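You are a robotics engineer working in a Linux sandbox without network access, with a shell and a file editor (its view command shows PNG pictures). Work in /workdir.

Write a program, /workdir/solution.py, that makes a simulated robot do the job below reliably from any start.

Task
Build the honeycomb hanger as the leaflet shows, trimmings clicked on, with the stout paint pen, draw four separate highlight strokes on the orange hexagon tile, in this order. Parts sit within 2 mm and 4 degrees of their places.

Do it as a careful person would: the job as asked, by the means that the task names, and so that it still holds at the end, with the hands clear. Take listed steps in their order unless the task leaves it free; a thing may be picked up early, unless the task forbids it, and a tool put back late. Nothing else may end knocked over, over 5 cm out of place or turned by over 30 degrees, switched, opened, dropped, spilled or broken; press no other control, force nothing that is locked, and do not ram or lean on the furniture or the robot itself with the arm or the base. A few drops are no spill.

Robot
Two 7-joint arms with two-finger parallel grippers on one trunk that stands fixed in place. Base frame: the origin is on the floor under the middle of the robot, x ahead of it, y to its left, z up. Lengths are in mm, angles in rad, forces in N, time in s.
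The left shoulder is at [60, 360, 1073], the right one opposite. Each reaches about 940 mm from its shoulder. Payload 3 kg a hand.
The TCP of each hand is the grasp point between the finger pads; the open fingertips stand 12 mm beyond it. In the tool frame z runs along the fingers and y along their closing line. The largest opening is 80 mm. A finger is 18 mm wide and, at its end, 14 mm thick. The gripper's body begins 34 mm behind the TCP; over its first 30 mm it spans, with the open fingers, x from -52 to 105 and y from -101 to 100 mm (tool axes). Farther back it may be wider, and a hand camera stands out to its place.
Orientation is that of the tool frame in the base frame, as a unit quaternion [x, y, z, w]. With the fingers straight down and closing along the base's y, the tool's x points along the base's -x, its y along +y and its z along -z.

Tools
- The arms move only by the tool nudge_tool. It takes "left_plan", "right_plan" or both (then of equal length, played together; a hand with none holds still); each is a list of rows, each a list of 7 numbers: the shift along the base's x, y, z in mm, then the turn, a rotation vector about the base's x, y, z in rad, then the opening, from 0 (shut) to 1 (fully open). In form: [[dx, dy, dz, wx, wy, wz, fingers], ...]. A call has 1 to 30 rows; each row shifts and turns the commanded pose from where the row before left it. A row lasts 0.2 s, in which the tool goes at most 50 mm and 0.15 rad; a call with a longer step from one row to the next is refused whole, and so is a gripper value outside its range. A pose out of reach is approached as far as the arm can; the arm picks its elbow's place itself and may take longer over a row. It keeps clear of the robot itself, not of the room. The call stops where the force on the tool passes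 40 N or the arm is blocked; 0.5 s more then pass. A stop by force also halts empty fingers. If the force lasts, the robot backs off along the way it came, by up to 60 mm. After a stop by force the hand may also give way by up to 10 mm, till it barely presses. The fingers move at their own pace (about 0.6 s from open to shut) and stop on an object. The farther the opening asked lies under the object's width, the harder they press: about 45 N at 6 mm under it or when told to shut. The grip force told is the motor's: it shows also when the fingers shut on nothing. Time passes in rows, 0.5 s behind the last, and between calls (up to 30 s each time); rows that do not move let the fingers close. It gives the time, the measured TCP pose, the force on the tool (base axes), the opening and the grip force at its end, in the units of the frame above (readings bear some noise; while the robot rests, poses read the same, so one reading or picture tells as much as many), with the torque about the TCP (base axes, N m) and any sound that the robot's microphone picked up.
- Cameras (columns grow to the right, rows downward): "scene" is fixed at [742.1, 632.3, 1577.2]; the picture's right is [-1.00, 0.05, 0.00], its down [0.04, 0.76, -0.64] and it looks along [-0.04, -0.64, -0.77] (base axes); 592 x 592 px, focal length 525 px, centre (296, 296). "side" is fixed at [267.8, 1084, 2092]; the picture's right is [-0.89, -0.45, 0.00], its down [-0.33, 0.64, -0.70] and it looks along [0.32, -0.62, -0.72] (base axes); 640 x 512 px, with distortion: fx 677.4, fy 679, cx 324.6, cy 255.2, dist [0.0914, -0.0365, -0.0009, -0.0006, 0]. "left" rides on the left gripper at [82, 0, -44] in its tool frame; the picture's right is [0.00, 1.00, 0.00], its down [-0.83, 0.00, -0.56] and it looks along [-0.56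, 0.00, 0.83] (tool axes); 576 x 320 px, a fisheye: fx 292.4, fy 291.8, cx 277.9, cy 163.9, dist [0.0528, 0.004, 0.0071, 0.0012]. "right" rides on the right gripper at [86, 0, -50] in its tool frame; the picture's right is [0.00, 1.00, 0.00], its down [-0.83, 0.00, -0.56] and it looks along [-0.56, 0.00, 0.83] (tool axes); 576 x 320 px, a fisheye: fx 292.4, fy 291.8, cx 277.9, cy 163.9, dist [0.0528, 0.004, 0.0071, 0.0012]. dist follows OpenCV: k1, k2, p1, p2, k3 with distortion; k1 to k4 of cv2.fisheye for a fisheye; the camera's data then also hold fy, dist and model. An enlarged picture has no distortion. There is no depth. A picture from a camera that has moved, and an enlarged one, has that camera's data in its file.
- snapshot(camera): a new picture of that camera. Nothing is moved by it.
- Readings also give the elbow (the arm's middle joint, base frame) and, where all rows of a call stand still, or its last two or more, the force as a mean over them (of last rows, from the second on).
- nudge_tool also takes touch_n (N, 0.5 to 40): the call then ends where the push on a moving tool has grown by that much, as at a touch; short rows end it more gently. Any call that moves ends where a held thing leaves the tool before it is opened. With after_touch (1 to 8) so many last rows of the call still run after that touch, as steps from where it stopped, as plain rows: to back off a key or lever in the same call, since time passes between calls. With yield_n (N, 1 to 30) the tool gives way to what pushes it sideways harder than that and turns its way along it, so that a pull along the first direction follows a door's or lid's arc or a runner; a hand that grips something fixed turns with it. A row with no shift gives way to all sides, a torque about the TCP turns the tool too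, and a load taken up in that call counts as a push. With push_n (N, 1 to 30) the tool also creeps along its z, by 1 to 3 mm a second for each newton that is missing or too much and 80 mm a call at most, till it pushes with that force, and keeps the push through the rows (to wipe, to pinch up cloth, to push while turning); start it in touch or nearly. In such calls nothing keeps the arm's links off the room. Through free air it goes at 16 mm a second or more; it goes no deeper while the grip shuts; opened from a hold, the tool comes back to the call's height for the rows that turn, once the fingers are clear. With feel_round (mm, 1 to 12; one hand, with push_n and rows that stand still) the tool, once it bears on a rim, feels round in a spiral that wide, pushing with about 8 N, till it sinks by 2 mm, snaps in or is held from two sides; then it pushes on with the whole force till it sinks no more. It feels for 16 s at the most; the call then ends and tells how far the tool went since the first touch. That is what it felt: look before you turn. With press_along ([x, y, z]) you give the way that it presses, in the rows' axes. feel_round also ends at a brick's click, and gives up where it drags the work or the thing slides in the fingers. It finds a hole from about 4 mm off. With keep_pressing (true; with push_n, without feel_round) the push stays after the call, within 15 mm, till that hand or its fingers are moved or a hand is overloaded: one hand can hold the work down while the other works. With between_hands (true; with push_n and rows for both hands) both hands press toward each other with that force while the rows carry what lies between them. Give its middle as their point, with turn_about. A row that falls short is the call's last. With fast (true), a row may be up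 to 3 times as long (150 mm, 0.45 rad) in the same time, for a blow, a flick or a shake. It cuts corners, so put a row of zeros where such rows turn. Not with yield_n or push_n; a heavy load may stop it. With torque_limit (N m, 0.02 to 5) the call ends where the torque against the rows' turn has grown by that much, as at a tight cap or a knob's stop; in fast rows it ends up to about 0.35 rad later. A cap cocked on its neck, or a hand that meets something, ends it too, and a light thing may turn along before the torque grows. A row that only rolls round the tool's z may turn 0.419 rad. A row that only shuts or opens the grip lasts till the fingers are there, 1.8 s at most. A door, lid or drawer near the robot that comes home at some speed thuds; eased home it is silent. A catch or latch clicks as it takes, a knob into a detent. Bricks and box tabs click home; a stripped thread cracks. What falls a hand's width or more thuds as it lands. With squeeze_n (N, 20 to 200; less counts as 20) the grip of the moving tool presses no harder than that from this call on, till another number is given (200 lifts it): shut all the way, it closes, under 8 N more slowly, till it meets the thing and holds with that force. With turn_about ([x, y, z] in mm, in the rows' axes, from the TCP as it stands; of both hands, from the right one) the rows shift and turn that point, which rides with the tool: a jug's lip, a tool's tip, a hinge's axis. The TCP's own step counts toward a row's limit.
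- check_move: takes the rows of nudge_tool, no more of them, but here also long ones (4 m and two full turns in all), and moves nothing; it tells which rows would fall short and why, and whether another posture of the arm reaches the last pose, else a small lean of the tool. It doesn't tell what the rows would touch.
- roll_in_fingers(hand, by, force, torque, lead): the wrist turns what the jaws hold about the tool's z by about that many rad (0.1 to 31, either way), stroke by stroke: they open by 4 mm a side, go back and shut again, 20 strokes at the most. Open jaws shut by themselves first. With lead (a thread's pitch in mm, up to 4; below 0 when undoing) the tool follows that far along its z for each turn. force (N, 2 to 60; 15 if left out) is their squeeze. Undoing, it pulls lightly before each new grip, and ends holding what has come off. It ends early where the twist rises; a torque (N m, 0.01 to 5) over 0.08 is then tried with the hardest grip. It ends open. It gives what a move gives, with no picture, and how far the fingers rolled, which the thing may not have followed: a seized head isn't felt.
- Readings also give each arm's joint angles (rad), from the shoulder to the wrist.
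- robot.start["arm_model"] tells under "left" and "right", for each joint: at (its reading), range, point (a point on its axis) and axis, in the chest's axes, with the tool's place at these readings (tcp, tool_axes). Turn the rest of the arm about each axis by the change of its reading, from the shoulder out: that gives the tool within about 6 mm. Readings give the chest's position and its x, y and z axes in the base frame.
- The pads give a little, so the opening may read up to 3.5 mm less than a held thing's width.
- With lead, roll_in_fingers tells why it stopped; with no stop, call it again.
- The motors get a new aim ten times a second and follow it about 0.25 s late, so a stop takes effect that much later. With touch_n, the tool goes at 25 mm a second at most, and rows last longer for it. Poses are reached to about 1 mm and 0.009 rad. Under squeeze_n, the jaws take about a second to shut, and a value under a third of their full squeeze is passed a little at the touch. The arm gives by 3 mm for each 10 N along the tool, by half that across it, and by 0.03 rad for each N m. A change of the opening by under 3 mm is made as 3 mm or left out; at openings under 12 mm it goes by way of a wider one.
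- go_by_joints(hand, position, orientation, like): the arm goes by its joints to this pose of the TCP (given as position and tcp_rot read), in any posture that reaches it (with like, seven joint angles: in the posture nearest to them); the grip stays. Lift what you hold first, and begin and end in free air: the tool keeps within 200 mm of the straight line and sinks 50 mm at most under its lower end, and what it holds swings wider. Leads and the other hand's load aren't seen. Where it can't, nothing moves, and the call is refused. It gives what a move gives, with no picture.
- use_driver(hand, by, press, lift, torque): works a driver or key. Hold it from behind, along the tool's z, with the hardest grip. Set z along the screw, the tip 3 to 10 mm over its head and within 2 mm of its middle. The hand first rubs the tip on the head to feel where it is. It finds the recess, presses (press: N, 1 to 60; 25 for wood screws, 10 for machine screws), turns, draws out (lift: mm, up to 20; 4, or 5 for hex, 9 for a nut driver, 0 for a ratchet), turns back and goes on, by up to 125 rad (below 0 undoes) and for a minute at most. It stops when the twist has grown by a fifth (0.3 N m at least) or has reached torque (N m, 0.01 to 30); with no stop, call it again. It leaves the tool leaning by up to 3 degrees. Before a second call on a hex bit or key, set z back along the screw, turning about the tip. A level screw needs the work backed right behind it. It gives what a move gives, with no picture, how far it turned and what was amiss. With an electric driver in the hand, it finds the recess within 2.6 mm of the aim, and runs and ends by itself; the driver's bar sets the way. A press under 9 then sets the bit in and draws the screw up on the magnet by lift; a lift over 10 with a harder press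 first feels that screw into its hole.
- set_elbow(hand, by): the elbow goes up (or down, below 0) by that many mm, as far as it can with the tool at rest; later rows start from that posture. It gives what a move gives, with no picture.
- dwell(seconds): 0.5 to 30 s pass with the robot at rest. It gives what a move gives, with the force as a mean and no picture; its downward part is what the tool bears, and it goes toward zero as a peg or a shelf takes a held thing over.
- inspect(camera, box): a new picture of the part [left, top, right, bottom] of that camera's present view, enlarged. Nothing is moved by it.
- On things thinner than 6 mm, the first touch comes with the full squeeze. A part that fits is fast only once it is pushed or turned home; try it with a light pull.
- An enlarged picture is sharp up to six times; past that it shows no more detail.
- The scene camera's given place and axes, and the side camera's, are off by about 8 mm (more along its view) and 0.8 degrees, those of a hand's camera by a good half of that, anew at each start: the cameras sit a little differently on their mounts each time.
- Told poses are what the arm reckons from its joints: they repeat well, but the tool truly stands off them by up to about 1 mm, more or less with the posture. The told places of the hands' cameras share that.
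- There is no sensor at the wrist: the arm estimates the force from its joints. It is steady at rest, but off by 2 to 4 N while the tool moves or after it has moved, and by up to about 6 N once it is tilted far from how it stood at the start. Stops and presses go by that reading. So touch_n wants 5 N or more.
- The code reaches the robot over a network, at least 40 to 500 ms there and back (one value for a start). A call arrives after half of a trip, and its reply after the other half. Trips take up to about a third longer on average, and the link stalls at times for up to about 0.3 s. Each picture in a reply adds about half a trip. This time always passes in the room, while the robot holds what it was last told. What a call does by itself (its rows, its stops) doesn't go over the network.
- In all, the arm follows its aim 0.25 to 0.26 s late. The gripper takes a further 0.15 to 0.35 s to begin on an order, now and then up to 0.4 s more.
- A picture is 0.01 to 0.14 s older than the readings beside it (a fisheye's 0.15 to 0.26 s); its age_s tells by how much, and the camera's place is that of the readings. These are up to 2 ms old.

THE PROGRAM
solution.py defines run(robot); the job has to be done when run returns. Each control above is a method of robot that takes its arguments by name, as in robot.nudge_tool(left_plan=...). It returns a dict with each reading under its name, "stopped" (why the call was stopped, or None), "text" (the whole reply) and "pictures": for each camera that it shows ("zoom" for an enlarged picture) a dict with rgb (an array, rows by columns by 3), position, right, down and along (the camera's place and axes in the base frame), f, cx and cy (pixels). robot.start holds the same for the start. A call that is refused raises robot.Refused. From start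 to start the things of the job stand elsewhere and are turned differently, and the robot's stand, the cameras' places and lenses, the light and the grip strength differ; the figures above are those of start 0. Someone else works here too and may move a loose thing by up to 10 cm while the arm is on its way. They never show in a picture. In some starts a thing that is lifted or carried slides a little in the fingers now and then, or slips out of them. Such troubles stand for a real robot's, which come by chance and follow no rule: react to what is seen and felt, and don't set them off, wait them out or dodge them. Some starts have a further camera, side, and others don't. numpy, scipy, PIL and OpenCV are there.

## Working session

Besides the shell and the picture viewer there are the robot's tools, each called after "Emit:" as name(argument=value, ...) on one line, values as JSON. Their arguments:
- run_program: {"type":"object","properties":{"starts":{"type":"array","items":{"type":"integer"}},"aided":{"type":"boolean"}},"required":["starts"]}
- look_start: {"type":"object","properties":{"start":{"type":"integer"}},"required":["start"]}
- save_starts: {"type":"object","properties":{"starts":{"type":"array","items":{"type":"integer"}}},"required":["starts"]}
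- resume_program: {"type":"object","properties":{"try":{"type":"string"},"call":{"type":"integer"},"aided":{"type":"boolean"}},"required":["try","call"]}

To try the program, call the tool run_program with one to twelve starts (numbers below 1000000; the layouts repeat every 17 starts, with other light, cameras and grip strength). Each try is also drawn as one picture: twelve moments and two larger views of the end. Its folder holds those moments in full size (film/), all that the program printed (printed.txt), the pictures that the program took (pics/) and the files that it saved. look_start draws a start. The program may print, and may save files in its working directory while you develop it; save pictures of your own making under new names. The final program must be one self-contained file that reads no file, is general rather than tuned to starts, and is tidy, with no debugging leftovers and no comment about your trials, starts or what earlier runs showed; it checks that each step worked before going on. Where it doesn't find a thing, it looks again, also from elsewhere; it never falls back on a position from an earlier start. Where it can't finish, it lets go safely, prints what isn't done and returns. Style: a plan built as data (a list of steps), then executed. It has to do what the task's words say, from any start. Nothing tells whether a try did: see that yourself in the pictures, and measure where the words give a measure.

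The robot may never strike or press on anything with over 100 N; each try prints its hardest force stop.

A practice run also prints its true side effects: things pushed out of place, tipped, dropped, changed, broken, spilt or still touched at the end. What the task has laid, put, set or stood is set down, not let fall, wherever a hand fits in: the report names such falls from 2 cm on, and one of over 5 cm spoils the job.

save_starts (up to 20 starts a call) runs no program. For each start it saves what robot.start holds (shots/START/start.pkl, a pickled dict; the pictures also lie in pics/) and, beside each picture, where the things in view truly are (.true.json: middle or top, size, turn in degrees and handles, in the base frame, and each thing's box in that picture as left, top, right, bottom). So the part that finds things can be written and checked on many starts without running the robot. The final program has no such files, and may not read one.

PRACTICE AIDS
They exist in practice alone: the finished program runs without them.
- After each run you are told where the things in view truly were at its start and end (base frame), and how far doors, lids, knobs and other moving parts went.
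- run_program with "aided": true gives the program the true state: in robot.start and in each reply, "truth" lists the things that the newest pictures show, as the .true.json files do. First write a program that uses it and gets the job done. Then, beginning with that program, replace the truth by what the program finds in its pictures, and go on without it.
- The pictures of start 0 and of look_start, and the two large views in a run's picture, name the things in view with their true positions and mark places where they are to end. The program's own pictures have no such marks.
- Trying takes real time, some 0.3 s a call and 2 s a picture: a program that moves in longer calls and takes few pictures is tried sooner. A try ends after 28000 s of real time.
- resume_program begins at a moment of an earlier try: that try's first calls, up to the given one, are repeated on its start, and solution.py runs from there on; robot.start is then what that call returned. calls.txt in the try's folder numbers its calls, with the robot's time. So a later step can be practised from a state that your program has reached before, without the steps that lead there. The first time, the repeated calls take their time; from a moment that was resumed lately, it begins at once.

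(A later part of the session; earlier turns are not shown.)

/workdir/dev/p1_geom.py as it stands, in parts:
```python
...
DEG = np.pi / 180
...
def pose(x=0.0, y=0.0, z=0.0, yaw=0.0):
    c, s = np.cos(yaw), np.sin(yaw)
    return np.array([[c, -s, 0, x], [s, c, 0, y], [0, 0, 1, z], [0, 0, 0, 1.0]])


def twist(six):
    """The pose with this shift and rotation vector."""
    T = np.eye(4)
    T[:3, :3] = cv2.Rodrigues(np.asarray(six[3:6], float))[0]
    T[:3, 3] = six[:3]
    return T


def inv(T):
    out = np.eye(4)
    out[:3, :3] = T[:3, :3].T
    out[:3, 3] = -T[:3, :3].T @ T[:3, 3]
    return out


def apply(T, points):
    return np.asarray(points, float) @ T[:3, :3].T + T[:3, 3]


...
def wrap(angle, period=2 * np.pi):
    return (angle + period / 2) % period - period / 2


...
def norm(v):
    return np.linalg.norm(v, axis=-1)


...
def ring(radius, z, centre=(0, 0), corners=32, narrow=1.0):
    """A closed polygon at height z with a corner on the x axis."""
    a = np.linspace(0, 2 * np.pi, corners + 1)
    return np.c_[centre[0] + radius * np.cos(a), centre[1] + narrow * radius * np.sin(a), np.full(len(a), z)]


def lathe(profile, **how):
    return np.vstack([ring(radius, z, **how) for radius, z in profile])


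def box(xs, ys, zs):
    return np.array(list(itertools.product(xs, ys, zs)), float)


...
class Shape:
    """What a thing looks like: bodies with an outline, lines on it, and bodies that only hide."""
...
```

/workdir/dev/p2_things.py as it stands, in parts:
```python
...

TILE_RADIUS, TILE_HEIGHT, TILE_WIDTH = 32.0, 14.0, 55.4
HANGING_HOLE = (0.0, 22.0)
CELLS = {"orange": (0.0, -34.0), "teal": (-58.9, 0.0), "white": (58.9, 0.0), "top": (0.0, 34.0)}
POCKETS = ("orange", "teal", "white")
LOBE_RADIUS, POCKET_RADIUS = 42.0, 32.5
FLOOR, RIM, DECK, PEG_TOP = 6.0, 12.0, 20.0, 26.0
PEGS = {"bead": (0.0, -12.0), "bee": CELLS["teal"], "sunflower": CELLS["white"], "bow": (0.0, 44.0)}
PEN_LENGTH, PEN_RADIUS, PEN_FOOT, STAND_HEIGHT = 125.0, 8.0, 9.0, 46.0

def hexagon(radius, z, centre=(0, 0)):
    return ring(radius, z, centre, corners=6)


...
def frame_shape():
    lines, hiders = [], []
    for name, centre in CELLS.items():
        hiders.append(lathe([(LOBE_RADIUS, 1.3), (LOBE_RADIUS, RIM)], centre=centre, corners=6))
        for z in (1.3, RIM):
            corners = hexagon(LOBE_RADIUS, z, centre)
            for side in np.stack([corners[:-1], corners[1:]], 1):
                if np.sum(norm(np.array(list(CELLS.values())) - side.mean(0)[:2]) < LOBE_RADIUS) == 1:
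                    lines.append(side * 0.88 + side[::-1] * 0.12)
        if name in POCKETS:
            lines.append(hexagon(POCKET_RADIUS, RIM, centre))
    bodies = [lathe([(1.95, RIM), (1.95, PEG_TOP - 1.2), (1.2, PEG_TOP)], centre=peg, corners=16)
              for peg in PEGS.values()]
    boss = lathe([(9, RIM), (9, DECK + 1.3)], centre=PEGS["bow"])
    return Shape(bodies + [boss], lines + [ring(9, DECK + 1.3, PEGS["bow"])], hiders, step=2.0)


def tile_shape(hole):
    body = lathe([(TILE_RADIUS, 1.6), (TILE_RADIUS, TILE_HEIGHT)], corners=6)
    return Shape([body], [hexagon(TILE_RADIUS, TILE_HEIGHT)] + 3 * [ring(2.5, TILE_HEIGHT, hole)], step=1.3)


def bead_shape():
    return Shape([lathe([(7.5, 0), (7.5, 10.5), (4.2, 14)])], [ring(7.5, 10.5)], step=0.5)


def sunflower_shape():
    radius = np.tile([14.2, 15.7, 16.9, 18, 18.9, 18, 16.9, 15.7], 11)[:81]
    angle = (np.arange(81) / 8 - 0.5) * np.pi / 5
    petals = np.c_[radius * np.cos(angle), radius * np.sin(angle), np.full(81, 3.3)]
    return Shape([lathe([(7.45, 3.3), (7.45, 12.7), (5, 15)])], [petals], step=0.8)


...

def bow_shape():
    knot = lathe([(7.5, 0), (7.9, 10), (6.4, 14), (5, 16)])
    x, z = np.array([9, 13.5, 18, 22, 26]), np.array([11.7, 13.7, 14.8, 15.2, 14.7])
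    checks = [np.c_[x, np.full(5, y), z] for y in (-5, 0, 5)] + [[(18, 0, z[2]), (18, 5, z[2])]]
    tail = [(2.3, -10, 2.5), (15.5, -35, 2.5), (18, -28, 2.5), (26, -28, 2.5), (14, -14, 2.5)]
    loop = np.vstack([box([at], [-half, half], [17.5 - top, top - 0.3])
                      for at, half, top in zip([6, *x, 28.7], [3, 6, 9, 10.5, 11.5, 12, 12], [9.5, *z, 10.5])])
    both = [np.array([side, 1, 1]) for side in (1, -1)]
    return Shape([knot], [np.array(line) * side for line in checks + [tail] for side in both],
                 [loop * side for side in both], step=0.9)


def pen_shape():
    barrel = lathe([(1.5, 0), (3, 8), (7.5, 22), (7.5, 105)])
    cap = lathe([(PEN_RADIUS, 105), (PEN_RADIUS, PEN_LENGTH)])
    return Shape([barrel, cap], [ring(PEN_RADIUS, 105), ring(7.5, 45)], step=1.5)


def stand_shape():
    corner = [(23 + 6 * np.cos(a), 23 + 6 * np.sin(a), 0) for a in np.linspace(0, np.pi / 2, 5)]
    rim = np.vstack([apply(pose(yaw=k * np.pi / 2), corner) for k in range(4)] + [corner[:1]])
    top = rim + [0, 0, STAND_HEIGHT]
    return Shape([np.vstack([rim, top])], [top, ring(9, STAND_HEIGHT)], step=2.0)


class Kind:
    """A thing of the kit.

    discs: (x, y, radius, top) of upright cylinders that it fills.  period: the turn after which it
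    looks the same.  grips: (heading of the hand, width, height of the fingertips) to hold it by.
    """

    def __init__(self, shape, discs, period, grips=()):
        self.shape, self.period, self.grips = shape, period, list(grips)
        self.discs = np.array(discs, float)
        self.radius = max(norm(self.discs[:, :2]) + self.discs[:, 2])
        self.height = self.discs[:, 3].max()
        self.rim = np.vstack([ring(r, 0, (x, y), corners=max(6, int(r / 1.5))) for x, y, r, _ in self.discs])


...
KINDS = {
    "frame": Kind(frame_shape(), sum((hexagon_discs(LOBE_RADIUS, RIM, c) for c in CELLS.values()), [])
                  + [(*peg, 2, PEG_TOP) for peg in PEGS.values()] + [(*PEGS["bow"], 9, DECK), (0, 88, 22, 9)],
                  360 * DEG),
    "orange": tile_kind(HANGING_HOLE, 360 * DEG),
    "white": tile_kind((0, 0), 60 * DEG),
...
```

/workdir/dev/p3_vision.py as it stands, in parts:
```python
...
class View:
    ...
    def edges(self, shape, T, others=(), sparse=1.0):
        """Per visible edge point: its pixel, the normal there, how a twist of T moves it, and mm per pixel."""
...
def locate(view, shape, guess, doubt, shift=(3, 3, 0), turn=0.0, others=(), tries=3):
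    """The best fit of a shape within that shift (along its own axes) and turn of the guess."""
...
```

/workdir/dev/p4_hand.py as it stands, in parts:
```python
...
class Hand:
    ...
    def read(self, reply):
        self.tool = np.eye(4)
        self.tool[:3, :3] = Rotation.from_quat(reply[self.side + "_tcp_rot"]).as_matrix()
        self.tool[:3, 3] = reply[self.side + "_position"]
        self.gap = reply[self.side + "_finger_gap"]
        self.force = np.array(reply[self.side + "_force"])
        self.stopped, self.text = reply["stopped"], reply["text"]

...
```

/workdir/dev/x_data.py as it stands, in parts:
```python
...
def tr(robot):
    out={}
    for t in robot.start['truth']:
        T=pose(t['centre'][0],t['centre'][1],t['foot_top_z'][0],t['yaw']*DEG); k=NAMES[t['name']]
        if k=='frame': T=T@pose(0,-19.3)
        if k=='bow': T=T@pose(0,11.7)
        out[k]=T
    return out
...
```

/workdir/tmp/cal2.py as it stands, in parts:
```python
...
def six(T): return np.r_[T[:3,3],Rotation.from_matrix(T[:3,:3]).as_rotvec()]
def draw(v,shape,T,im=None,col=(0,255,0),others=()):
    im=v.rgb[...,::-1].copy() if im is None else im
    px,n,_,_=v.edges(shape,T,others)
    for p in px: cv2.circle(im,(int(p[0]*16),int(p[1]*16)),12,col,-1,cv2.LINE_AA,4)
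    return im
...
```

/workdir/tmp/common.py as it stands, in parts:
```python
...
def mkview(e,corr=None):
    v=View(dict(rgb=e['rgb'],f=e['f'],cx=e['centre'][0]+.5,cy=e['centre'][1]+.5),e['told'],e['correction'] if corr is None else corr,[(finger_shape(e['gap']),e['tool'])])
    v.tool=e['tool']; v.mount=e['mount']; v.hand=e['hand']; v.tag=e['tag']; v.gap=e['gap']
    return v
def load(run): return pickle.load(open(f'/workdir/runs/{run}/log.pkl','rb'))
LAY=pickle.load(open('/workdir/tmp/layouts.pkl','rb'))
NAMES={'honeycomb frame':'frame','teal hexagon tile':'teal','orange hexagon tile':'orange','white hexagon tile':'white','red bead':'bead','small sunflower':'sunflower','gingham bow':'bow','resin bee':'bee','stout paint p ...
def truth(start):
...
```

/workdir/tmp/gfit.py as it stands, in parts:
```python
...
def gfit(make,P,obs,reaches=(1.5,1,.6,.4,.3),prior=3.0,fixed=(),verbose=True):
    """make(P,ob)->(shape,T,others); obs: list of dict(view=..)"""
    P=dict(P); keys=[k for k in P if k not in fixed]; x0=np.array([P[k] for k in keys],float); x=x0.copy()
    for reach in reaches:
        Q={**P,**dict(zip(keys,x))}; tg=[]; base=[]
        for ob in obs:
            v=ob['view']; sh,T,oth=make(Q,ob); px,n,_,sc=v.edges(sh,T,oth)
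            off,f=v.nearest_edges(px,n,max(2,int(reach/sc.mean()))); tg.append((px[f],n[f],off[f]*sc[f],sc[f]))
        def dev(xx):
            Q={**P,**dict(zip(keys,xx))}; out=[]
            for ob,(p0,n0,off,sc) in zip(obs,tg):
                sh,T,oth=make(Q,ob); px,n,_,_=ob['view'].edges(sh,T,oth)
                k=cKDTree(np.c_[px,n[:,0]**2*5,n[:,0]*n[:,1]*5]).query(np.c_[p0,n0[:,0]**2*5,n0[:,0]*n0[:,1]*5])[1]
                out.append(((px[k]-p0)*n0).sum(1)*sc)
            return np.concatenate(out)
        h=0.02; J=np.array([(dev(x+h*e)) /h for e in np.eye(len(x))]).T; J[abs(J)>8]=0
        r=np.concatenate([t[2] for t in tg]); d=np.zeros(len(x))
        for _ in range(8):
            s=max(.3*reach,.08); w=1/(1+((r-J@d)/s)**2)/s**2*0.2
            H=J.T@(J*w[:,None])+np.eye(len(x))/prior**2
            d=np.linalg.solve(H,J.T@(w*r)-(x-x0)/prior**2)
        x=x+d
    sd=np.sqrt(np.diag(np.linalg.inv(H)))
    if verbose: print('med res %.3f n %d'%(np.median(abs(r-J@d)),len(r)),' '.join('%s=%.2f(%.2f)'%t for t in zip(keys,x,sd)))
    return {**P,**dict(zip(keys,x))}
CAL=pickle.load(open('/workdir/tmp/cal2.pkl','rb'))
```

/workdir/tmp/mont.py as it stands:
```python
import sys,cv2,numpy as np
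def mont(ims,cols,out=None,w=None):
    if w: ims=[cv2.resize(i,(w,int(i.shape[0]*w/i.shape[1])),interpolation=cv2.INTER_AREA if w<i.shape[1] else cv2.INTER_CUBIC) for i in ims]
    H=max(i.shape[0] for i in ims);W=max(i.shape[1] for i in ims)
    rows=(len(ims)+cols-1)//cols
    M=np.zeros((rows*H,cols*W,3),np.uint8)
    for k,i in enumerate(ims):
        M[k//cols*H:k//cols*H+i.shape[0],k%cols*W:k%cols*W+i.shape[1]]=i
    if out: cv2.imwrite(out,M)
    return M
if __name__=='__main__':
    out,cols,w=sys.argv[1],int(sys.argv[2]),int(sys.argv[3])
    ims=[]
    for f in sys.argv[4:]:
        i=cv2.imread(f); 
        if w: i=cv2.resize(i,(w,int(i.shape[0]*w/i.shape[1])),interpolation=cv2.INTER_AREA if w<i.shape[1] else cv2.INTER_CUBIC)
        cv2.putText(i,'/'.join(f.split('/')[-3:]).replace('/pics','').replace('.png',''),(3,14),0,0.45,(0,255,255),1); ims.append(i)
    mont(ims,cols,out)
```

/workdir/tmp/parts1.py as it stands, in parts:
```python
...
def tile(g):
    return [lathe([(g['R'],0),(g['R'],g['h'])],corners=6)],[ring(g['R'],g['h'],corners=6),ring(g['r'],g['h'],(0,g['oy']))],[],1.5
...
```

View /workdir/tmp/a.png

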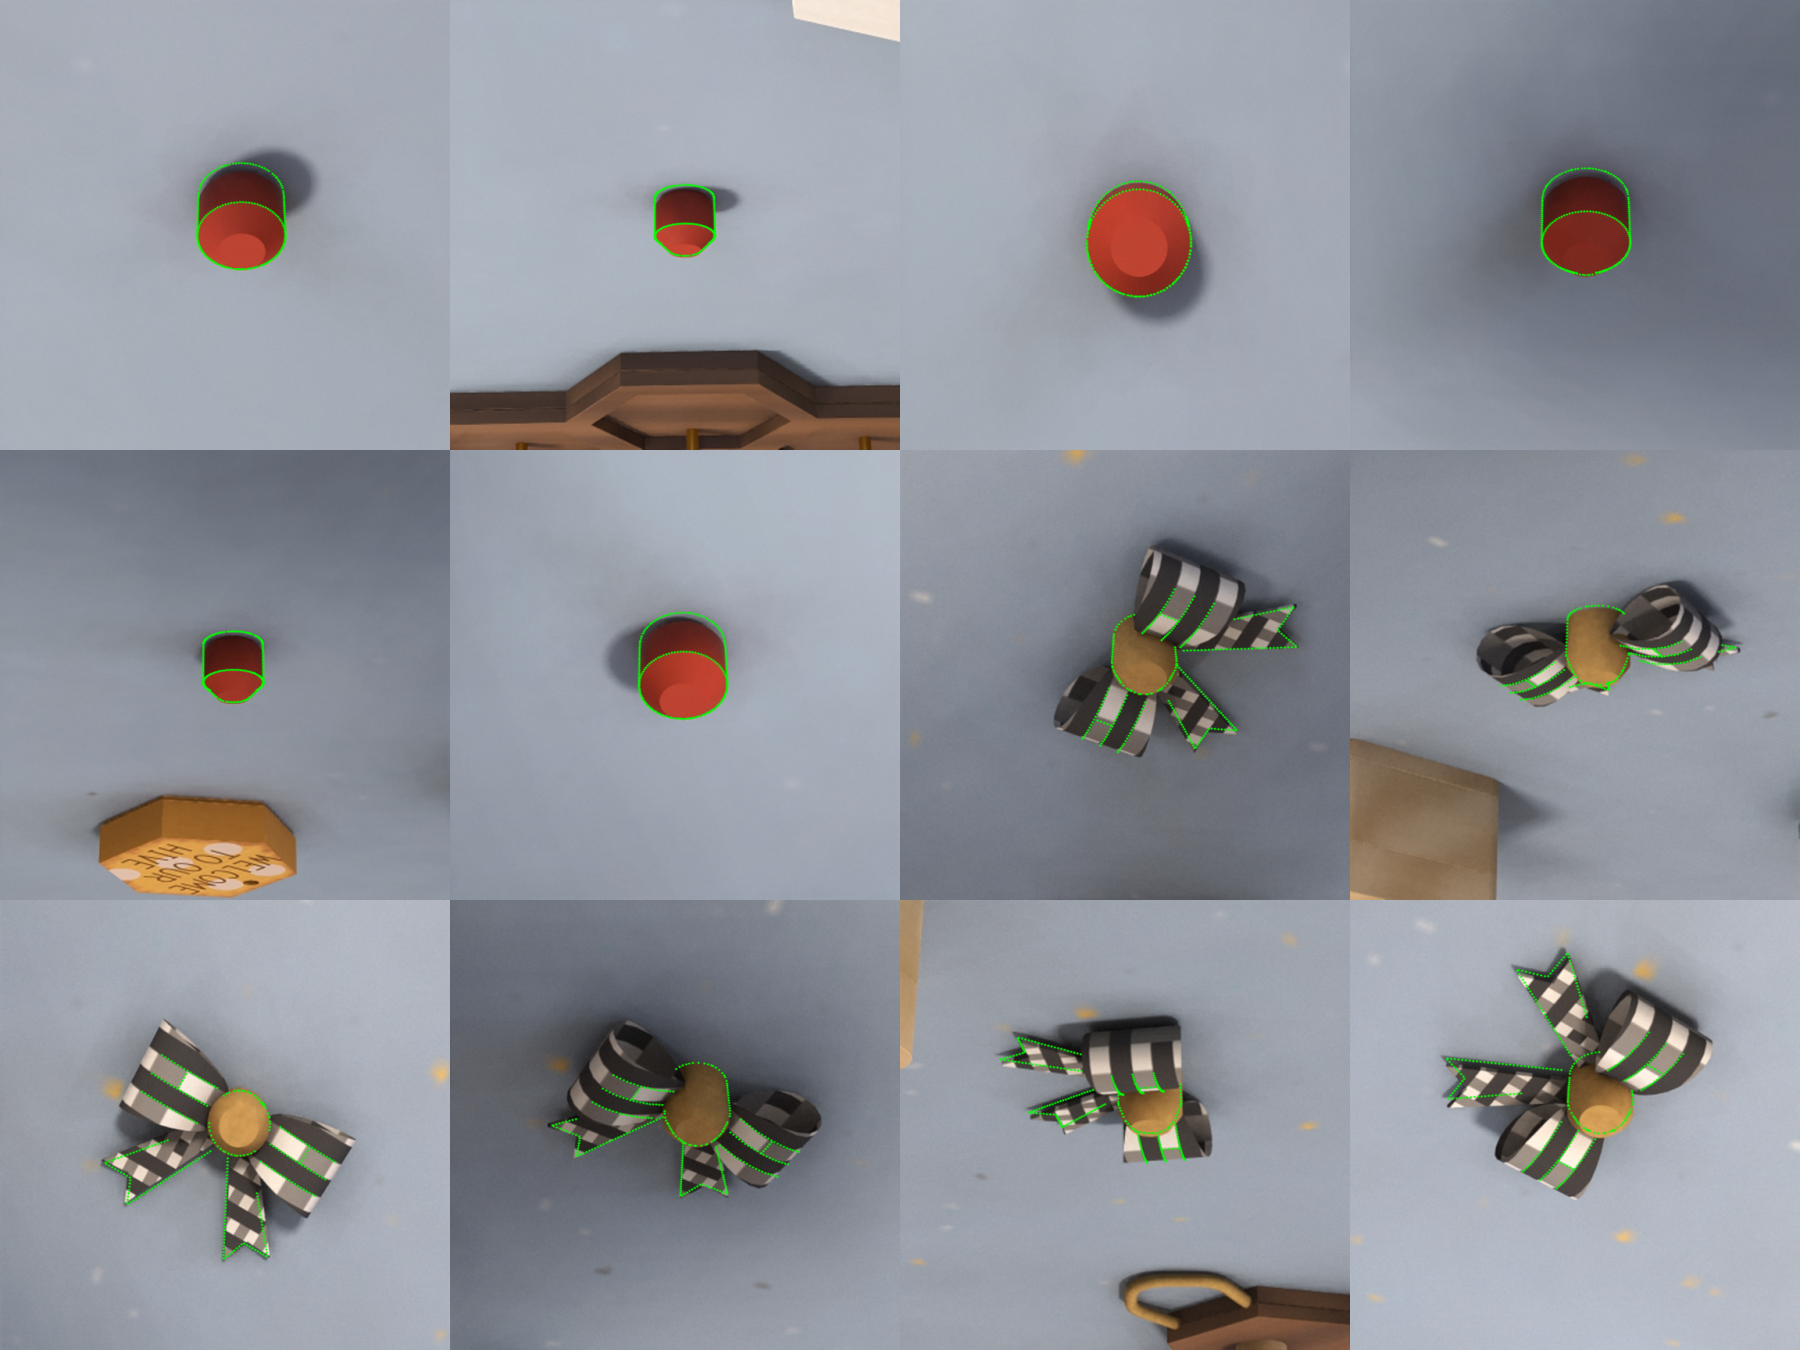

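View /workdir/tmp/b.png

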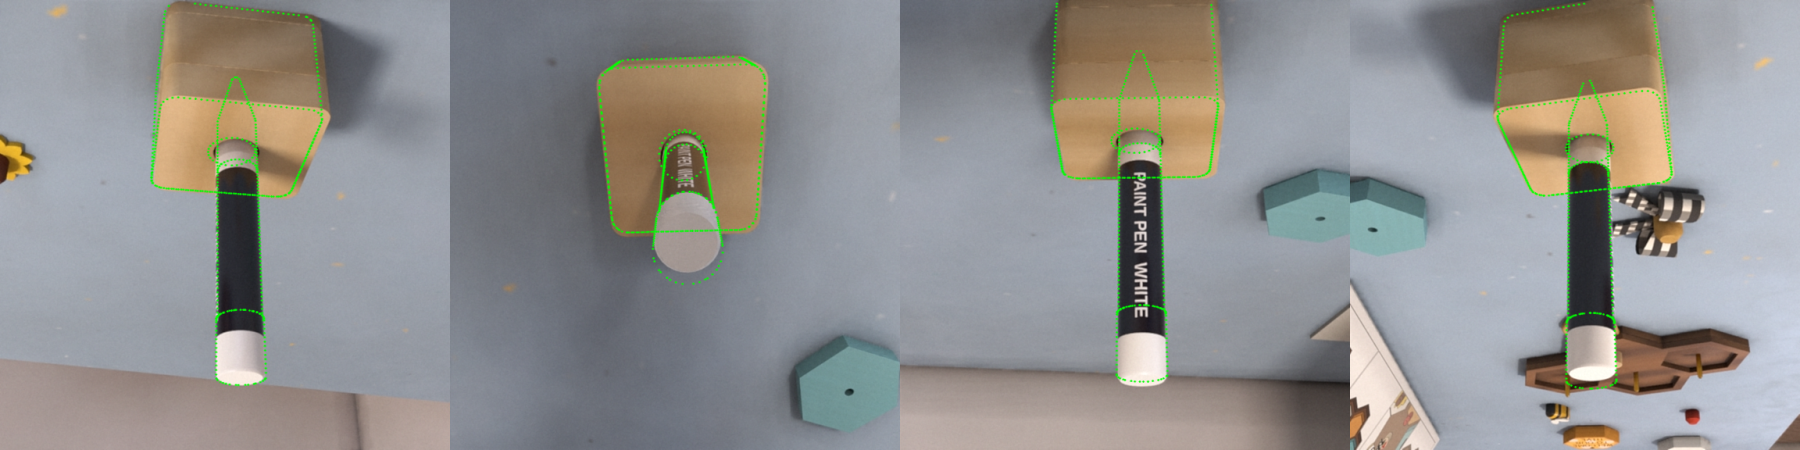

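```bash
cd /workdir; python3 - <<'E'
s=open('tmp/gfit.py').read()
s=s.replace("x=x0.copy()\n","x=x0.copy(); prior=np.array([0.3 if k.startswith('_') else prior for k in keys])\n")
s=s.replace("np.eye(len(x))/prior**2","np.diag(1/prior**2)").replace("for t in zip(keys,x,sd))","for t in zip(keys,x,sd) if t[0][0]!='_')")
s+='''
FC=pickle.load(open('/workdir/tmp/fc.pkl','rb')) if os.path.exists('/workdir/tmp/fc.pkl') else None
def setup(k,P,s=30,hand=None,tagk=None):
    obs=[]
    for e in load(f'010_start{s}'):
        if e['tag'].endswith(':'+(tagk or k)) and hand in(None,e['hand']):
            C=CAL[s,e['hand']][0] if (s,e['hand'])!=(30,'right') else FC[30,'right']
            obs.append(dict(view=mkview(e,C),i=len(obs)))
    P=dict(P,X=0,Y=0,Z=0,W=0)
    for o in obs: P.update({f'_{a}{o["i"]}':0 for a in 'xyz'})
    T0=truth(s)[k]
    def where(P,o): i=o['i']; return pose(P[f'_x{i}'],P[f'_y{i}'],P[f'_z{i}'])@T0@pose(P['X'],P['Y'],P['Z'],P['W']*DEG)
    return obs,P,where
'''
open('tmp/gfit.py','w').write(s)
E
cat > tmp/parts5.py <<'E'
from gfit import *
def crop(o,sh,T,im):
    px=o['view'].edges(sh,T)[0]; c=(px.min(0)+px.max(0))/2; h=int((px.max(0)-px.min(0)).max()/2+12)
    return cv2.getRectSubPix(im,(2*h,2*h),tuple(map(float,c)))
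ims=[]
obs,P,where=setup('bead',dict(r0=5,z1=2.5,r1=7.5,z2=10.5,r3=4.2,z3=14))
def mk(P,o): return Shape([lathe([(P['r0'],0),(P['r1'],P['z1']),(P['r1'],P['z2']),(P['r3'],P['z3'])])],[ring(P['r1'],P['z2']),ring(P['r3'],P['z3'])],step=.5),where(P,o),()
P['X']=-.5;P['Y']=-.7
P=gfit(mk,P,obs,reaches=(2,1.5,1,.6,.4,.3),fixed=('W','z3'))
ims+=[crop(o,*mk(P,o)[:2],draw(o['view'],*mk(P,o)[:2])) for o in obs]
obs,P,where=setup('sunflower',dict(a=14.2,b=15.7,c=16.9,d=18,e=18.9,zp=3.3,rk=7.45,zk=12.7,rt=5,zt=15))
def mk(P,o):
    radius = np.tile([P[k] for k in 'abcdedcb'], 11)[:81]; angle = (np.arange(81) / 8 - 0.5) * np.pi / 5
    petals = np.c_[radius * np.cos(angle), radius * np.sin(angle), np.full(81, P['zp'])]
    return Shape([lathe([(P['rk'], P['zp']), (P['rk'], P['zk']), (P['rt'], P['zt'])])], [petals], step=0.8),where(P,o),()
P=gfit(mk,P,obs,reaches=(2,1.5,1,.6,.4,.3),fixed=('zt',))
ims+=[crop(o,*mk(P,o)[:2],draw(o['view'],*mk(P,o)[:2])) for o in obs]
obs,P,where=setup('bee',dict(l=15.9,w=8.35,waist=9.1,dome=4.8,s0=-11.5,s1=-7.4,s2=-3.85,s3=3.85,s4=7.15,s5=10.5,wx=-1,wy=4.8,wa=-28,wr=7.5,wn=3.6,w0=13.3,w1=14.6,z0=0))
def mk(P,o):
    length, width, waist, dome = P['l'],P['w'],P['waist'],P['dome']
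    back = [(length * np.cos(a), waist + dome * np.sin(a)) for a in np.linspace(0, 1.45, 6)]
    arc = np.linspace(0, np.pi, 13); stripes = []
    for x in [P[f's{i}'] for i in range(6)]:
        size = np.sqrt(1 - (x / length) ** 2)
        stripes.append(np.c_[np.full(15, x), np.r_[1, np.cos(arc), -1] * width * size, np.r_[0.5, waist + dome * size * np.sin(arc), 0.5]])
    wing = apply(pose(P['wx'], P['wy'], 0, P['wa']*DEG), lathe([(P['wr'], P['w0']), (P['wr'], P['w1'])], narrow=P['wn']/P['wr'], corners=24))
    return Shape([lathe([(length, P['z0'])] + back, narrow=width / length), wing, wing * [1, -1, 1]], stripes, step=0.8),where(P,o),()
P=gfit(mk,P,obs,reaches=(1.5,1,.6,.4,.3),fixed=('z0',))
ims+=[crop(o,*mk(P,o)[:2],draw(o['view'],*mk(P,o)[:2])) for o in obs]
mont(ims,6,'tmp/a.png',300)
obs,P,where=setup('orange',dict(R=32,z0=1.6,z1=14,hy=22,hr=2.5))
def mk(P,o): return Shape([lathe([(P['R'], P['z0']), (P['R'], P['z1'])], corners=6)], [hexagon(P['R'], P['z1'])] + 3 * [ring(P['hr'], P['z1'], (0,P['hy']))], step=1.3),where(P,o),()
P=gfit(mk,P,obs,fixed=('z1',))
for s,hand in((30,'left'),(26,'right'),(26,'left')):
  obs,P,where=setup('frame',dict(L=42,z0=1.3,rim=12,R=32.5,fl=6,pr=1.95,pz=24.8,pt=26,br=9,bz=21.3,oy=-12,by=44),s,hand)
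  def mk(P,o):
    lines, hiders = [], []
    for name, centre in CELLS.items():
        hiders.append(lathe([(P['L'], P['z0']), (P['L'], P['rim'])], centre=centre, corners=6))
        for z in (P['z0'], P['rim']):
            corners = hexagon(P['L'], z, centre)
            for side in np.stack([corners[:-1], corners[1:]], 1):
                if np.sum(norm(np.array(list(CELLS.values())) - side.mean(0)[:2]) < 42) == 1: lines.append(side * 0.88 + side[::-1] * 0.12)
        if name in POCKETS: lines.append(hexagon(P['R'], P['rim'], centre))
    pegs=[(0,P['oy']),CELLS['teal'],CELLS['white'],(0,P['by'])]
    bodies = [lathe([(P['pr'], 12), (P['pr'], P['pz']), (1.2, P['pt'])], centre=peg, corners=16) for peg in pegs]
    boss = lathe([(P['br'], P['rim']), (P['br'], P['bz'])], centre=pegs[3])
    return Shape(bodies + [boss], lines + [ring(P['br'], P['bz'], pegs[3])], hiders, step=2.0),where(P,o),()
  P['Z']=-.5
  P=gfit(mk,P,obs,fixed=('rim','fl'),reaches=(1.5,.8,.5,.4))
mont([draw(o['view'],*mk(P,o)[:2]) for o in obs[:3]],3,'tmp/b.png')
E
time python3 tmp/parts5.py
```

```text
med res 0.018 n 1531 r0=6.06(0.03) z1=2.08(0.03) r1=7.49(0.01) z2=10.01(0.02) r3=4.00(0.01) X=0.19(0.14) Y=-0.42(0.14) Z=0.12(0.17)
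med res 0.034 n 1432 a=14.28(0.02) b=15.72(0.03) c=16.91(0.03) d=17.99(0.02) e=18.93(0.02) zp=3.28(0.03) rk=7.45(0.01) zk=12.58(0.03) rt=5.46(0.03) X=0.19(0.13) Y=-0.19(0.14) Z=-0.88(0.15) W=0.60(0.05)
med res 0.034 n 1666 l=15.89(0.01) w=8.34(0.01) waist=9.12(0.01) dome=4.83(0.02) s0=-11.50(0.02) s1=-7.40(0.02) s2=-3.81(0.02) s3=3.87(0.04) s4=7.18(0.03) s5=10.55(0.02) wx=-0.99(0.02) wy=4.79(0.02) wa=-27.98(0.03) wr=7.47(0.02) wn=3.60(0.02) w0=13.33(0.02) w1=14.65(0.02) X=-0.30(0.15) Y=0.37(0.15) Z=0.12(0.16) W=0.35(0.07)
med res 0.038 n 1692 R=31.86(0.02) z0=0.96(0.04) hy=22.10(0.04) hr=2.56(0.02) X=-0.69(0.15) Y=0.69(0.14) Z=-0.02(0.17) W=-0.04(0.04)
med res 0.053 n 7031 L=42.02(0.01) z0=1.43(0.04) R=32.50(0.01) pr=1.93(0.01) pz=24.69(0.02) pt=25.99(0.03) br=9.00(0.01) bz=21.32(0.03) oy=-11.91(0.04) by=43.95(0.02) X=-0.01(0.10) Y=0.21(0.10) Z=-1.06(0.10) W=0.44(0.01)
med res 0.047 n 6331 L=42.02(0.01) z0=1.61(0.03) R=32.44(0.01) pr=1.89(0.01) pz=24.82(0.02) pt=26.04(0.03) br=9.07(0.01) bz=21.38(0.02) oy=-11.93(0.04) by=43.91(0.02) X=-1.17(0.10) Y=-0.45(0.10) Z=-0.84(0.10) W=0.08(0.01)
med res 0.043 n 6384 L=42.02(0.01) z0=1.46(0.03) R=32.51(0.01) pr=1.95(0.01) pz=24.81(0.02) pt=25.95(0.02) br=8.97(0.01) bz=21.35(0.02) oy=-11.88(0.04) by=43.93(0.02) X=-0.97(0.09) Y=0.12(0.10) Z=-0.42(0.10) W=0.14(0.01)
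real	1m0.069s
user	1m2.886s
sys	0m0.336s
```

```bash
cd /workdir; cat > tmp/parts6.py <<'E'
from gfit import *
def crop(o,sh,T,im):
    px=o['view'].edges(sh,T)[0]; c=(px.min(0)+px.max(0))/2; h=int((px.max(0)-px.min(0)).max()/2+12)
    return cv2.getRectSubPix(im,(2*h,2*h),tuple(map(float,c)))
X=[9,13.5,18,22,25.5,28,29,28,25.5,22]; Z=[11.7,13.7,14.8,15.2,14.3,12,8.5,5,2.8,1.9]; Wd=[6,9,10.5,11.5,12,12,12,12,12,11.5]
P=dict(k0=6.4,k1=2.5,kr=7.9,k2=12,k3=5,k4=16,t0x=2.3,t1x=15.5,t1y=-35,t2x=18,t2y=-28,t3x=26,t3y=-28,t4x=14,tz=2.5,tz0=2.5,ya=-5,yb=0,yc=5)
for i in range(10): P.update({f'x{i}':X[i],f'z{i}':Z[i],f'w{i}':Wd[i]})
obs,P,where=setup('bow',P)
def mk(P,o):
    x,z,w=(np.array([P[f'{a}{i}'] for i in range(10)]) for a in 'xzw')
    knot=lathe([(P['k0'],0),(P['kr'],P['k1']),(P['kr'],P['k2']),(P['k3'],P['k4'])])
    lines=[np.c_[x,np.full(10,P[y]),z] for y in('ya','yb','yc')]+[np.c_[x,s*w,z] for s in(1,-1)]
    lines+=[[(P['t0x'],-10,P['tz0']),(P['t1x'],P['t1y'],P['tz']),(P['t2x'],P['t2y'],P['tz']),(P['t3x'],P['t3y'],P['tz']),(P['t4x'],-14,P['tz0'])]]
    loop=np.vstack([np.c_[x,s*w,z] for s in(1,-1)]+[box([6],[-3,3],[7,9])])
    both=[np.array([s,1,1]) for s in(1,-1)]
    return Shape([knot],[np.array(l)*s for l in lines for s in both],[loop*s for s in both],step=.9),where(P,o),()
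P['Z']=-.8
P=gfit(mk,P,obs,reaches=(2,1.5,1.2,1,.7,.5,.4),fixed=('k4','x0','x1','x2','x3','z5','z6','z7','x9','x8','x4'),prior=1.5)
pickle.dump(P,open('tmp/bow.pkl','wb'))
mont([crop(o,*mk(P,o)[:2],draw(o['view'],*mk(P,o)[:2])) for o in obs],3,'tmp/a.png',560)
obs,P,where=setup('pen',dict(r=7.5,l0=47,l1=111,rc=7.6,top=125,ax=0,ay=0,S=30,c=6,H=46,hr=9,sx=0,sy=0,sw=0,sz=0))
ST=truth(30)['stand']
def pen(P): return Shape([lathe([(P['r'],30),(P['r'],P['l1'])]),lathe([(P['rc'],P['l1']),(P['rc'],P['top'])])],[ring(P['r'],P['l0']),ring(P['rc'],P['l1']),ring(P['rc'],P['top'])],step=1.2)
def stand(P):
    c=P['c'];a0=P['S']-c
    corner = [(a0 + c * np.cos(a), a0 + c * np.sin(a), 0) for a in np.linspace(0, np.pi / 2, 5)]
    rim = np.vstack([apply(pose(yaw=k * np.pi / 2), corner) for k in range(4)] + [corner[:1]]); top = rim + [0, 0, P['H']]
    return Shape([np.vstack([rim, top])], [top, ring(P['hr'], P['H'])], step=2.0)
def off(P,o): i=o['i']; return pose(P[f'_x{i}'],P[f'_y{i}'],P[f'_z{i}'])
def mks(P,o): return stand(P),off(P,o)@ST@pose(P['sx'],P['sy'],P['sz'],P['sw']*DEG),[mkp(P,o,0)[:2]]
def mkp(P,o,h=1): return pen(P),where(P,o)@twist([0,0,0,P['ax']*DEG,P['ay']*DEG,0]),([mks(P,o)[:2]] if h else ())
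pk=['r','l0','l1','rc','top','ax','ay','X','Y','Z','W']; sk=['S','c','H','hr','sx','sy','sw','sz']
P=gfit(mks,P,obs,reaches=(3,2,1.5,1,.6,.4),fixed=pk)
P=gfit(mkp,P,obs,reaches=(4,3,2,1.5,1,.6,.4),fixed=sk+['top','W']+[k for k in P if k[0]=='_'])
mont([draw(o['view'],*mkp(P,o)[:2],draw(o['view'],*mks(P,o)[:2],others=mks(P,o)[2]),others=mkp(P,o)[2]) for o in obs],4,'tmp/b.png',420)
E
time python3 tmp/parts6.py
```

```text
med res 0.049 n 2616 k0=7.54(0.06) k1=1.97(0.07) kr=8.05(0.02) k2=12.37(0.06) k3=5.49(0.06) t0x=3.52(0.05) t1x=16.16(0.05) t1y=-35.44(0.05) t2x=18.92(0.10) t2y=-27.10(0.07) t3x=26.75(0.06) t3y=-27.54(0.07) t4x=15.90(0.08) tz=3.77(0.05) tz0=3.86(0.07) ya=-5.20(0.02) yb=-0.06(0.02) yc=4.83(0.02) z0=10.33(0.07) w0=7.61(0.07) z1=12.85(0.04) w1=9.07(0.05) z2=14.53(0.05) w2=10.11(0.05) z3=14.97(0.05) w3=9.95(0.06) z4=13.92(0.05) w4=11.59(0.06) x5=27.76(0.05) w5=11.79(0.06) x6=29.00(0.06) w6=11.99(0.07) x7=28.46(0.07) w7=11.90(0.07) z8=1.97(0.08) w8=11.54(0.08) z9=1.16(0.10) w9=9.63(0.12) X=-0.08(0.14) Y=0.09(0.14) Z=-0.86(0.16) W=0.24(0.02)
med res 0.043 n 1013 S=30.04(0.02) c=6.02(0.06) H=45.82(0.09) hr=8.88(0.03) sx=-0.63(0.16) sy=0.94(0.16) sw=0.45(0.04) sz=-0.11(0.22)
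med res 0.147 n 1021 r=7.58(0.02) l0=48.98(0.07) l1=111.97(0.04) rc=7.76(0.03) ax=0.03(0.05) ay=0.17(0.04) X=-0.06(0.07) Y=0.03(0.07) Z=-0.34(0.03)
real	0m15.561s
user	0m16.039s
sys	0m0.359s
```

View /workdir/tmp/a.png

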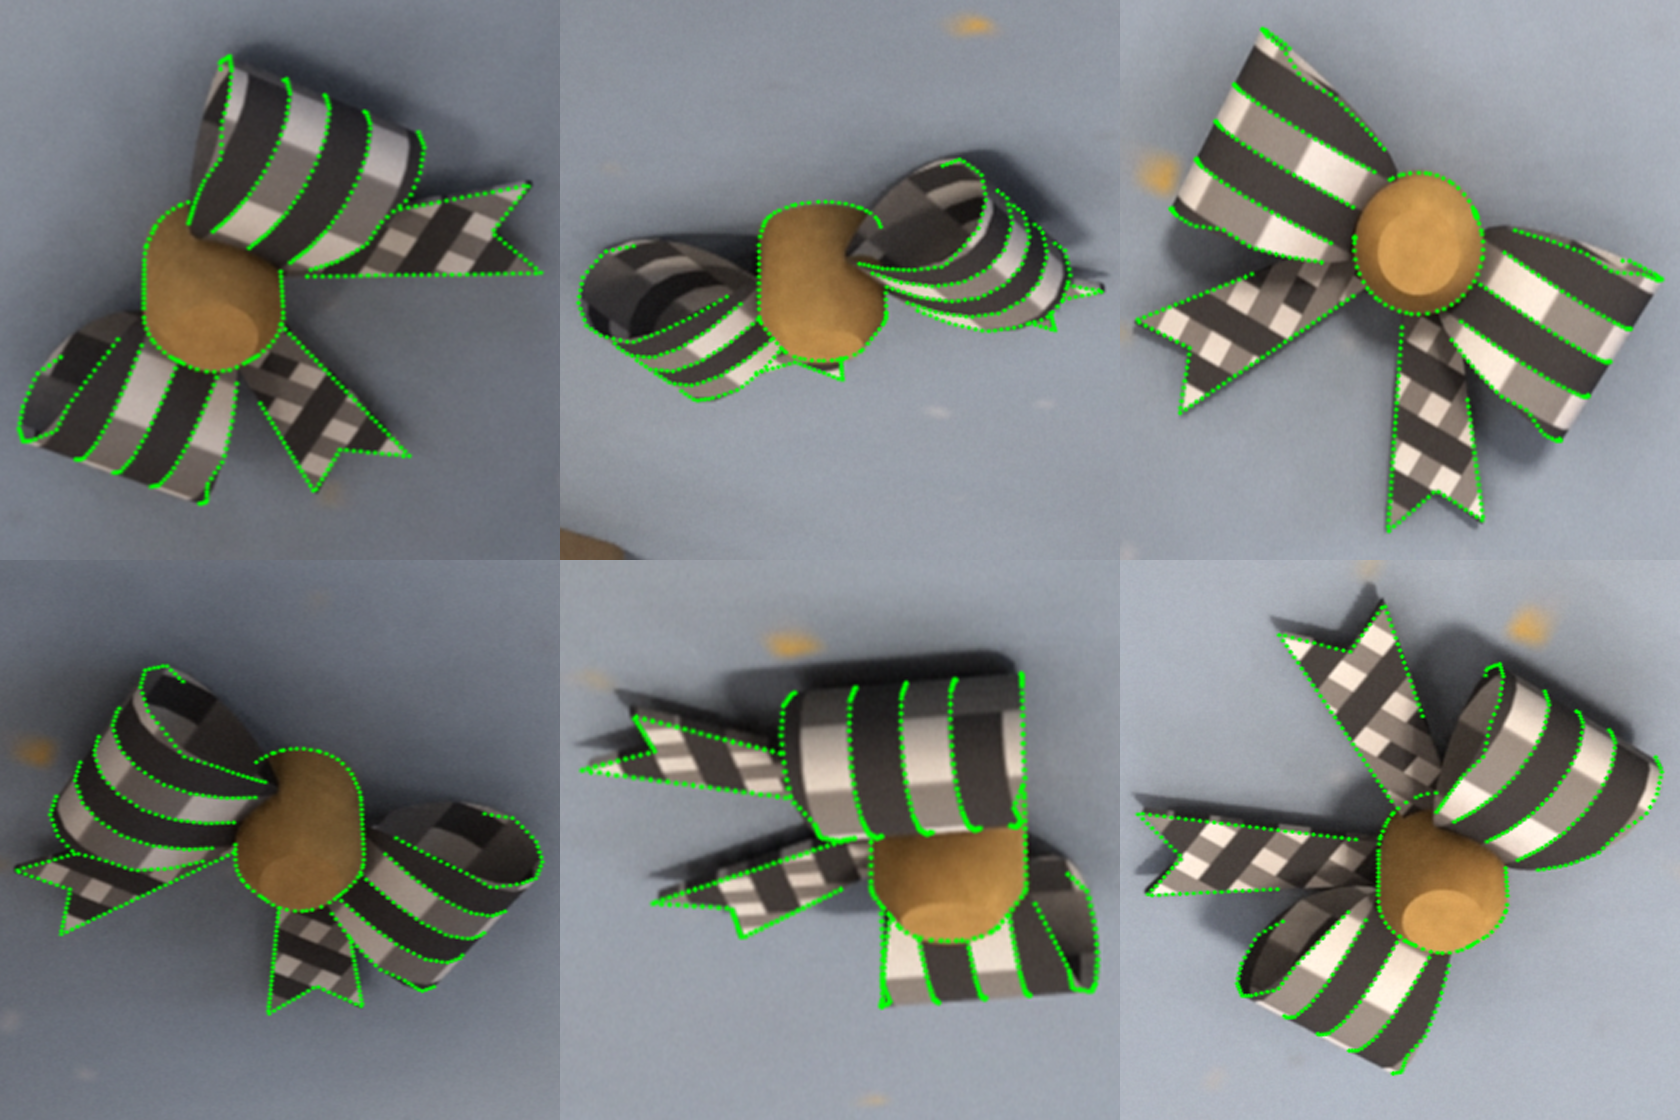

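View /workdir/tmp/b.png

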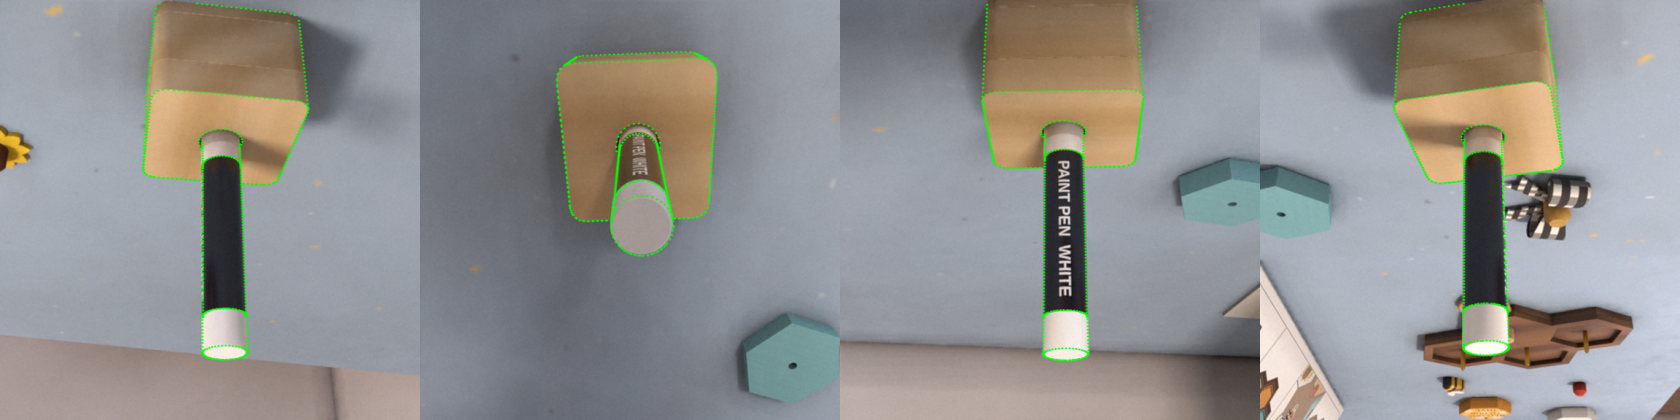

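```bash
cd /workdir; python3 - <<'E'
s=open('dev/p2_things.py').read()
s=s.replace("FLOOR, RIM, DECK, PEG_TOP = 6.0, 12.0, 20.0, 26.0","FLOOR, RIM, DECK, PEG_TOP = 6.0, 11.0, 20.0, 26.0")
s=s.replace("(LOBE_RADIUS, 1.3)","(LOBE_RADIUS, 0.5)").replace("for z in (1.3, RIM)","for z in (0.5, RIM)")
s=s.replace("[(1.95, RIM), (1.95, PEG_TOP - 1.2), (1.2, PEG_TOP)]","[(1.95, RIM), (1.95, PEG_TOP - 2.2), (1.2, PEG_TOP - 1)]")
s=s.replace("DECK + 1.3","DECK + 0.35")
s=s.replace("PEN_LENGTH, PEN_RADIUS, PEN_FOOT, STAND_HEIGHT = 125.0, 8.0, 9.0, 46.0","PEN_LENGTH, PEN_RADIUS, PEN_FOOT, STAND_HEIGHT = 125.0, 7.7, 9.0, 46.0")
a=s.index("def tile_shape"); b=s.index("def sunflower_shape")
s=s[:a]+'''def tile_shape(hole):
    body = lathe([(TILE_RADIUS, 1.0), (TILE_RADIUS, TILE_HEIGHT)], corners=6)
    return Shape([body], [hexagon(TILE_RADIUS, TILE_HEIGHT)] + 3 * [ring(2.55, TILE_HEIGHT, hole)], step=1.3)


def bead_shape():
    return Shape([lathe([(6, 0), (7.5, 2), (7.5, 10), (4, 14)])], [ring(7.5, 10), ring(4, 14)], step=0.5)


'''+s[b:]
s=s.replace("TILE_RADIUS, TILE_HEIGHT, TILE_WIDTH = 32.0, 14.0, 55.4","TILE_RADIUS, TILE_HEIGHT, TILE_WIDTH = 31.9, 14.0, 55.3")
s=s.replace("(7.45, 12.7), (5, 15)","(7.45, 12.6), (5.4, 15)")
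a=s.index("def bow_shape"); b=s.index("class Kind")
s=s[:a]+'''def bow_shape():
    knot = lathe([(7.5, 0), (8.05, 2), (8.05, 12.4), (5.5, 16)])
    x = np.array([9, 13.5, 18, 22, 25.5, 27.8, 29, 28.4, 25.5])
    z = np.array([10.3, 12.85, 14.5, 15, 13.9, 12, 8.5, 5, 2])
    half = np.array([7.6, 9.1, 10.1, 10.8, 11.6, 11.8, 12, 11.9, 11.5])
    lines = [np.c_[x, y + 0 * x, z] for y in (-5.15, 0, 4.9, half, -half)]
    tail = [(3.5, -10, 3.8), (16.15, -35.4, 3.8), (18.9, -27.1, 3.8), (26.75, -27.5, 3.8), (15.9, -14, 3.8)]
    loop = np.vstack(lines[3:] + [box([6], [-3, 3], [7, 9]), box([20], [-10, 10], [1.2])])
    both = [np.array([side, 1, 1]) for side in (1, -1)]
    return Shape([knot], [np.array(line) * side for line in lines + [tail] for side in both],
                 [loop * side for side in both], step=0.9)


def pen_shape():
    barrel = lathe([(7.55, 30), (7.55, 112)])
    cap = lathe([(PEN_RADIUS, 112), (PEN_RADIUS, PEN_LENGTH)])
    return Shape([barrel, cap], [ring(7.55, 49), ring(PEN_RADIUS, 112), ring(PEN_RADIUS, PEN_LENGTH)], step=1.2)


def stand_shape():
    corner = [(24 + 6 * np.cos(a), 24 + 6 * np.sin(a), 0) for a in np.linspace(0, np.pi / 2, 5)]
    rim = np.vstack([apply(pose(yaw=k * np.pi / 2), corner) for k in range(4)] + [corner[:1]])
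    top = rim + [0, 0, STAND_HEIGHT]
    return Shape([np.vstack([rim, top])], [top, ring(8.9, STAND_HEIGHT)], step=2.0)


'''+s[b:]
open('dev/p2_things.py','w').write(s)
E
cat > tmp/parts7.py <<'E'
from gfit import *
import time
L=load('010_start30'); tr=truth(30)
for k in ('bead','bee','sunflower','bow','orange'):
    for e in L:
        if e['tag'].endswith(':'+k):
            v=mkview(e,CAL[30,'left'][0] if e['hand']=='left' else FC[30,'right']); t=time.time()
            K=KINDS[k]; g=locate(v,K.shape,tr[k]@pose(4,-3,0,.7),np.array([5,5,5,.003,.003,.1]),(10,10,0),K.period/2 if K.period>.2 else 0); d=six(inv(tr[k])@g.pose)
            print(k,'q%.2f'%g.quality,'dist %d'%norm(v.camera[:3,3]-tr[k][:3,3]),d[:3].round(2),round(wrap(d[5],K.period)/DEG,1),'%.1fs'%(time.time()-t))
ims=[cv2.imread(f'shots/{s}/pics/000_{c}.png') for s,c in ((0,'scene'),(4,'scene'),(0,'side'))]
mont([i for i in ims if i is not None],3,'tmp/a.png')
E
python3 tmp/parts7.py
```

```text
bead q0.96 dist 282 [ 0.21 -0.42  0.77] -1.7 0.1s
bead q0.92 dist 406 [-0.55 -0.84  0.23] -1.3 0.1s
bead q0.96 dist 235 [-0.01 -0.35  0.61] -0.4 0.1s
bead q0.93 dist 281 [ 0.15 -0.61 -0.27] -1.2 0.1s
bead q0.92 dist 405 [ 0.98 -1.38 -1.15] -2.7 0.0s
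bead q0.95 dist 281 [ 0.34 -0.46 -0.18] -1.9 0.1s
bee q0.96 dist 282 [-0.41  0.74  1.15] 0.3 0.3s
bee q0.95 dist 407 [-0.21  0.82  1.03] 0.4 0.3s
bee q0.98 dist 281 [-0.56  0.28  0.11] 0.5 0.3s
bee q0.91 dist 404 [-0.76  0.59 -0.81] 0.2 0.2s
bee q0.97 dist 281 [-0.35  0.35 -0.4 ] 0.4 0.3s
sunflower q0.96 dist 285 [ 0.91 -1.18 -0.27] 0.6 0.1s
sunflower q0.92 dist 410 [ 2.15 -0.69 -0.6 ] 0.9 0.1s
sunflower q0.98 dist 241 [-0.33 -0.6   0.23] 0.6 0.1s
sunflower q0.96 dist 286 [-0.05  0.28 -0.82] 0.7 0.1s
sunflower q0.92 dist 411 [ 0.13  1.6  -2.44] 0.3 0.1s
sunflower q0.97 dist 285 [-0.59 -0.06 -1.83] 0.5 0.1s
bow q0.88 dist 286 [-0.53 -1.05 -0.61] 0.2 0.5s
bow q0.92 dist 411 [ 1.27 -1.12 -0.54] 0.4 0.5s
bow q0.89 dist 240 [-0.44 -0.05 -0.78] 0.2 0.6s
bow q0.91 dist 287 [ 0.08  0.45 -0.81] 0.3 0.6s
bow q0.83 dist 410 [ 0.18  1.46 -1.54] 0.4 0.5s
bow q0.87 dist 284 [-0.85  0.7  -1.44] 0.1 0.5s
orange q0.98 dist 282 [-0.74 -0.28 -0.23] -0.1 0.6s
orange q0.94 dist 406 [-0.2   1.27  0.69] 0.1 0.5s
orange q0.90 dist 280 [-0.88  0.53  0.18] -0.1 0.6s
orange q0.96 dist 405 [-0.79  1.23 -1.05] 0.1 0.6s
orange q0.99 dist 282 [-0.8   1.17 -0.77] -0.1 0.5s
```

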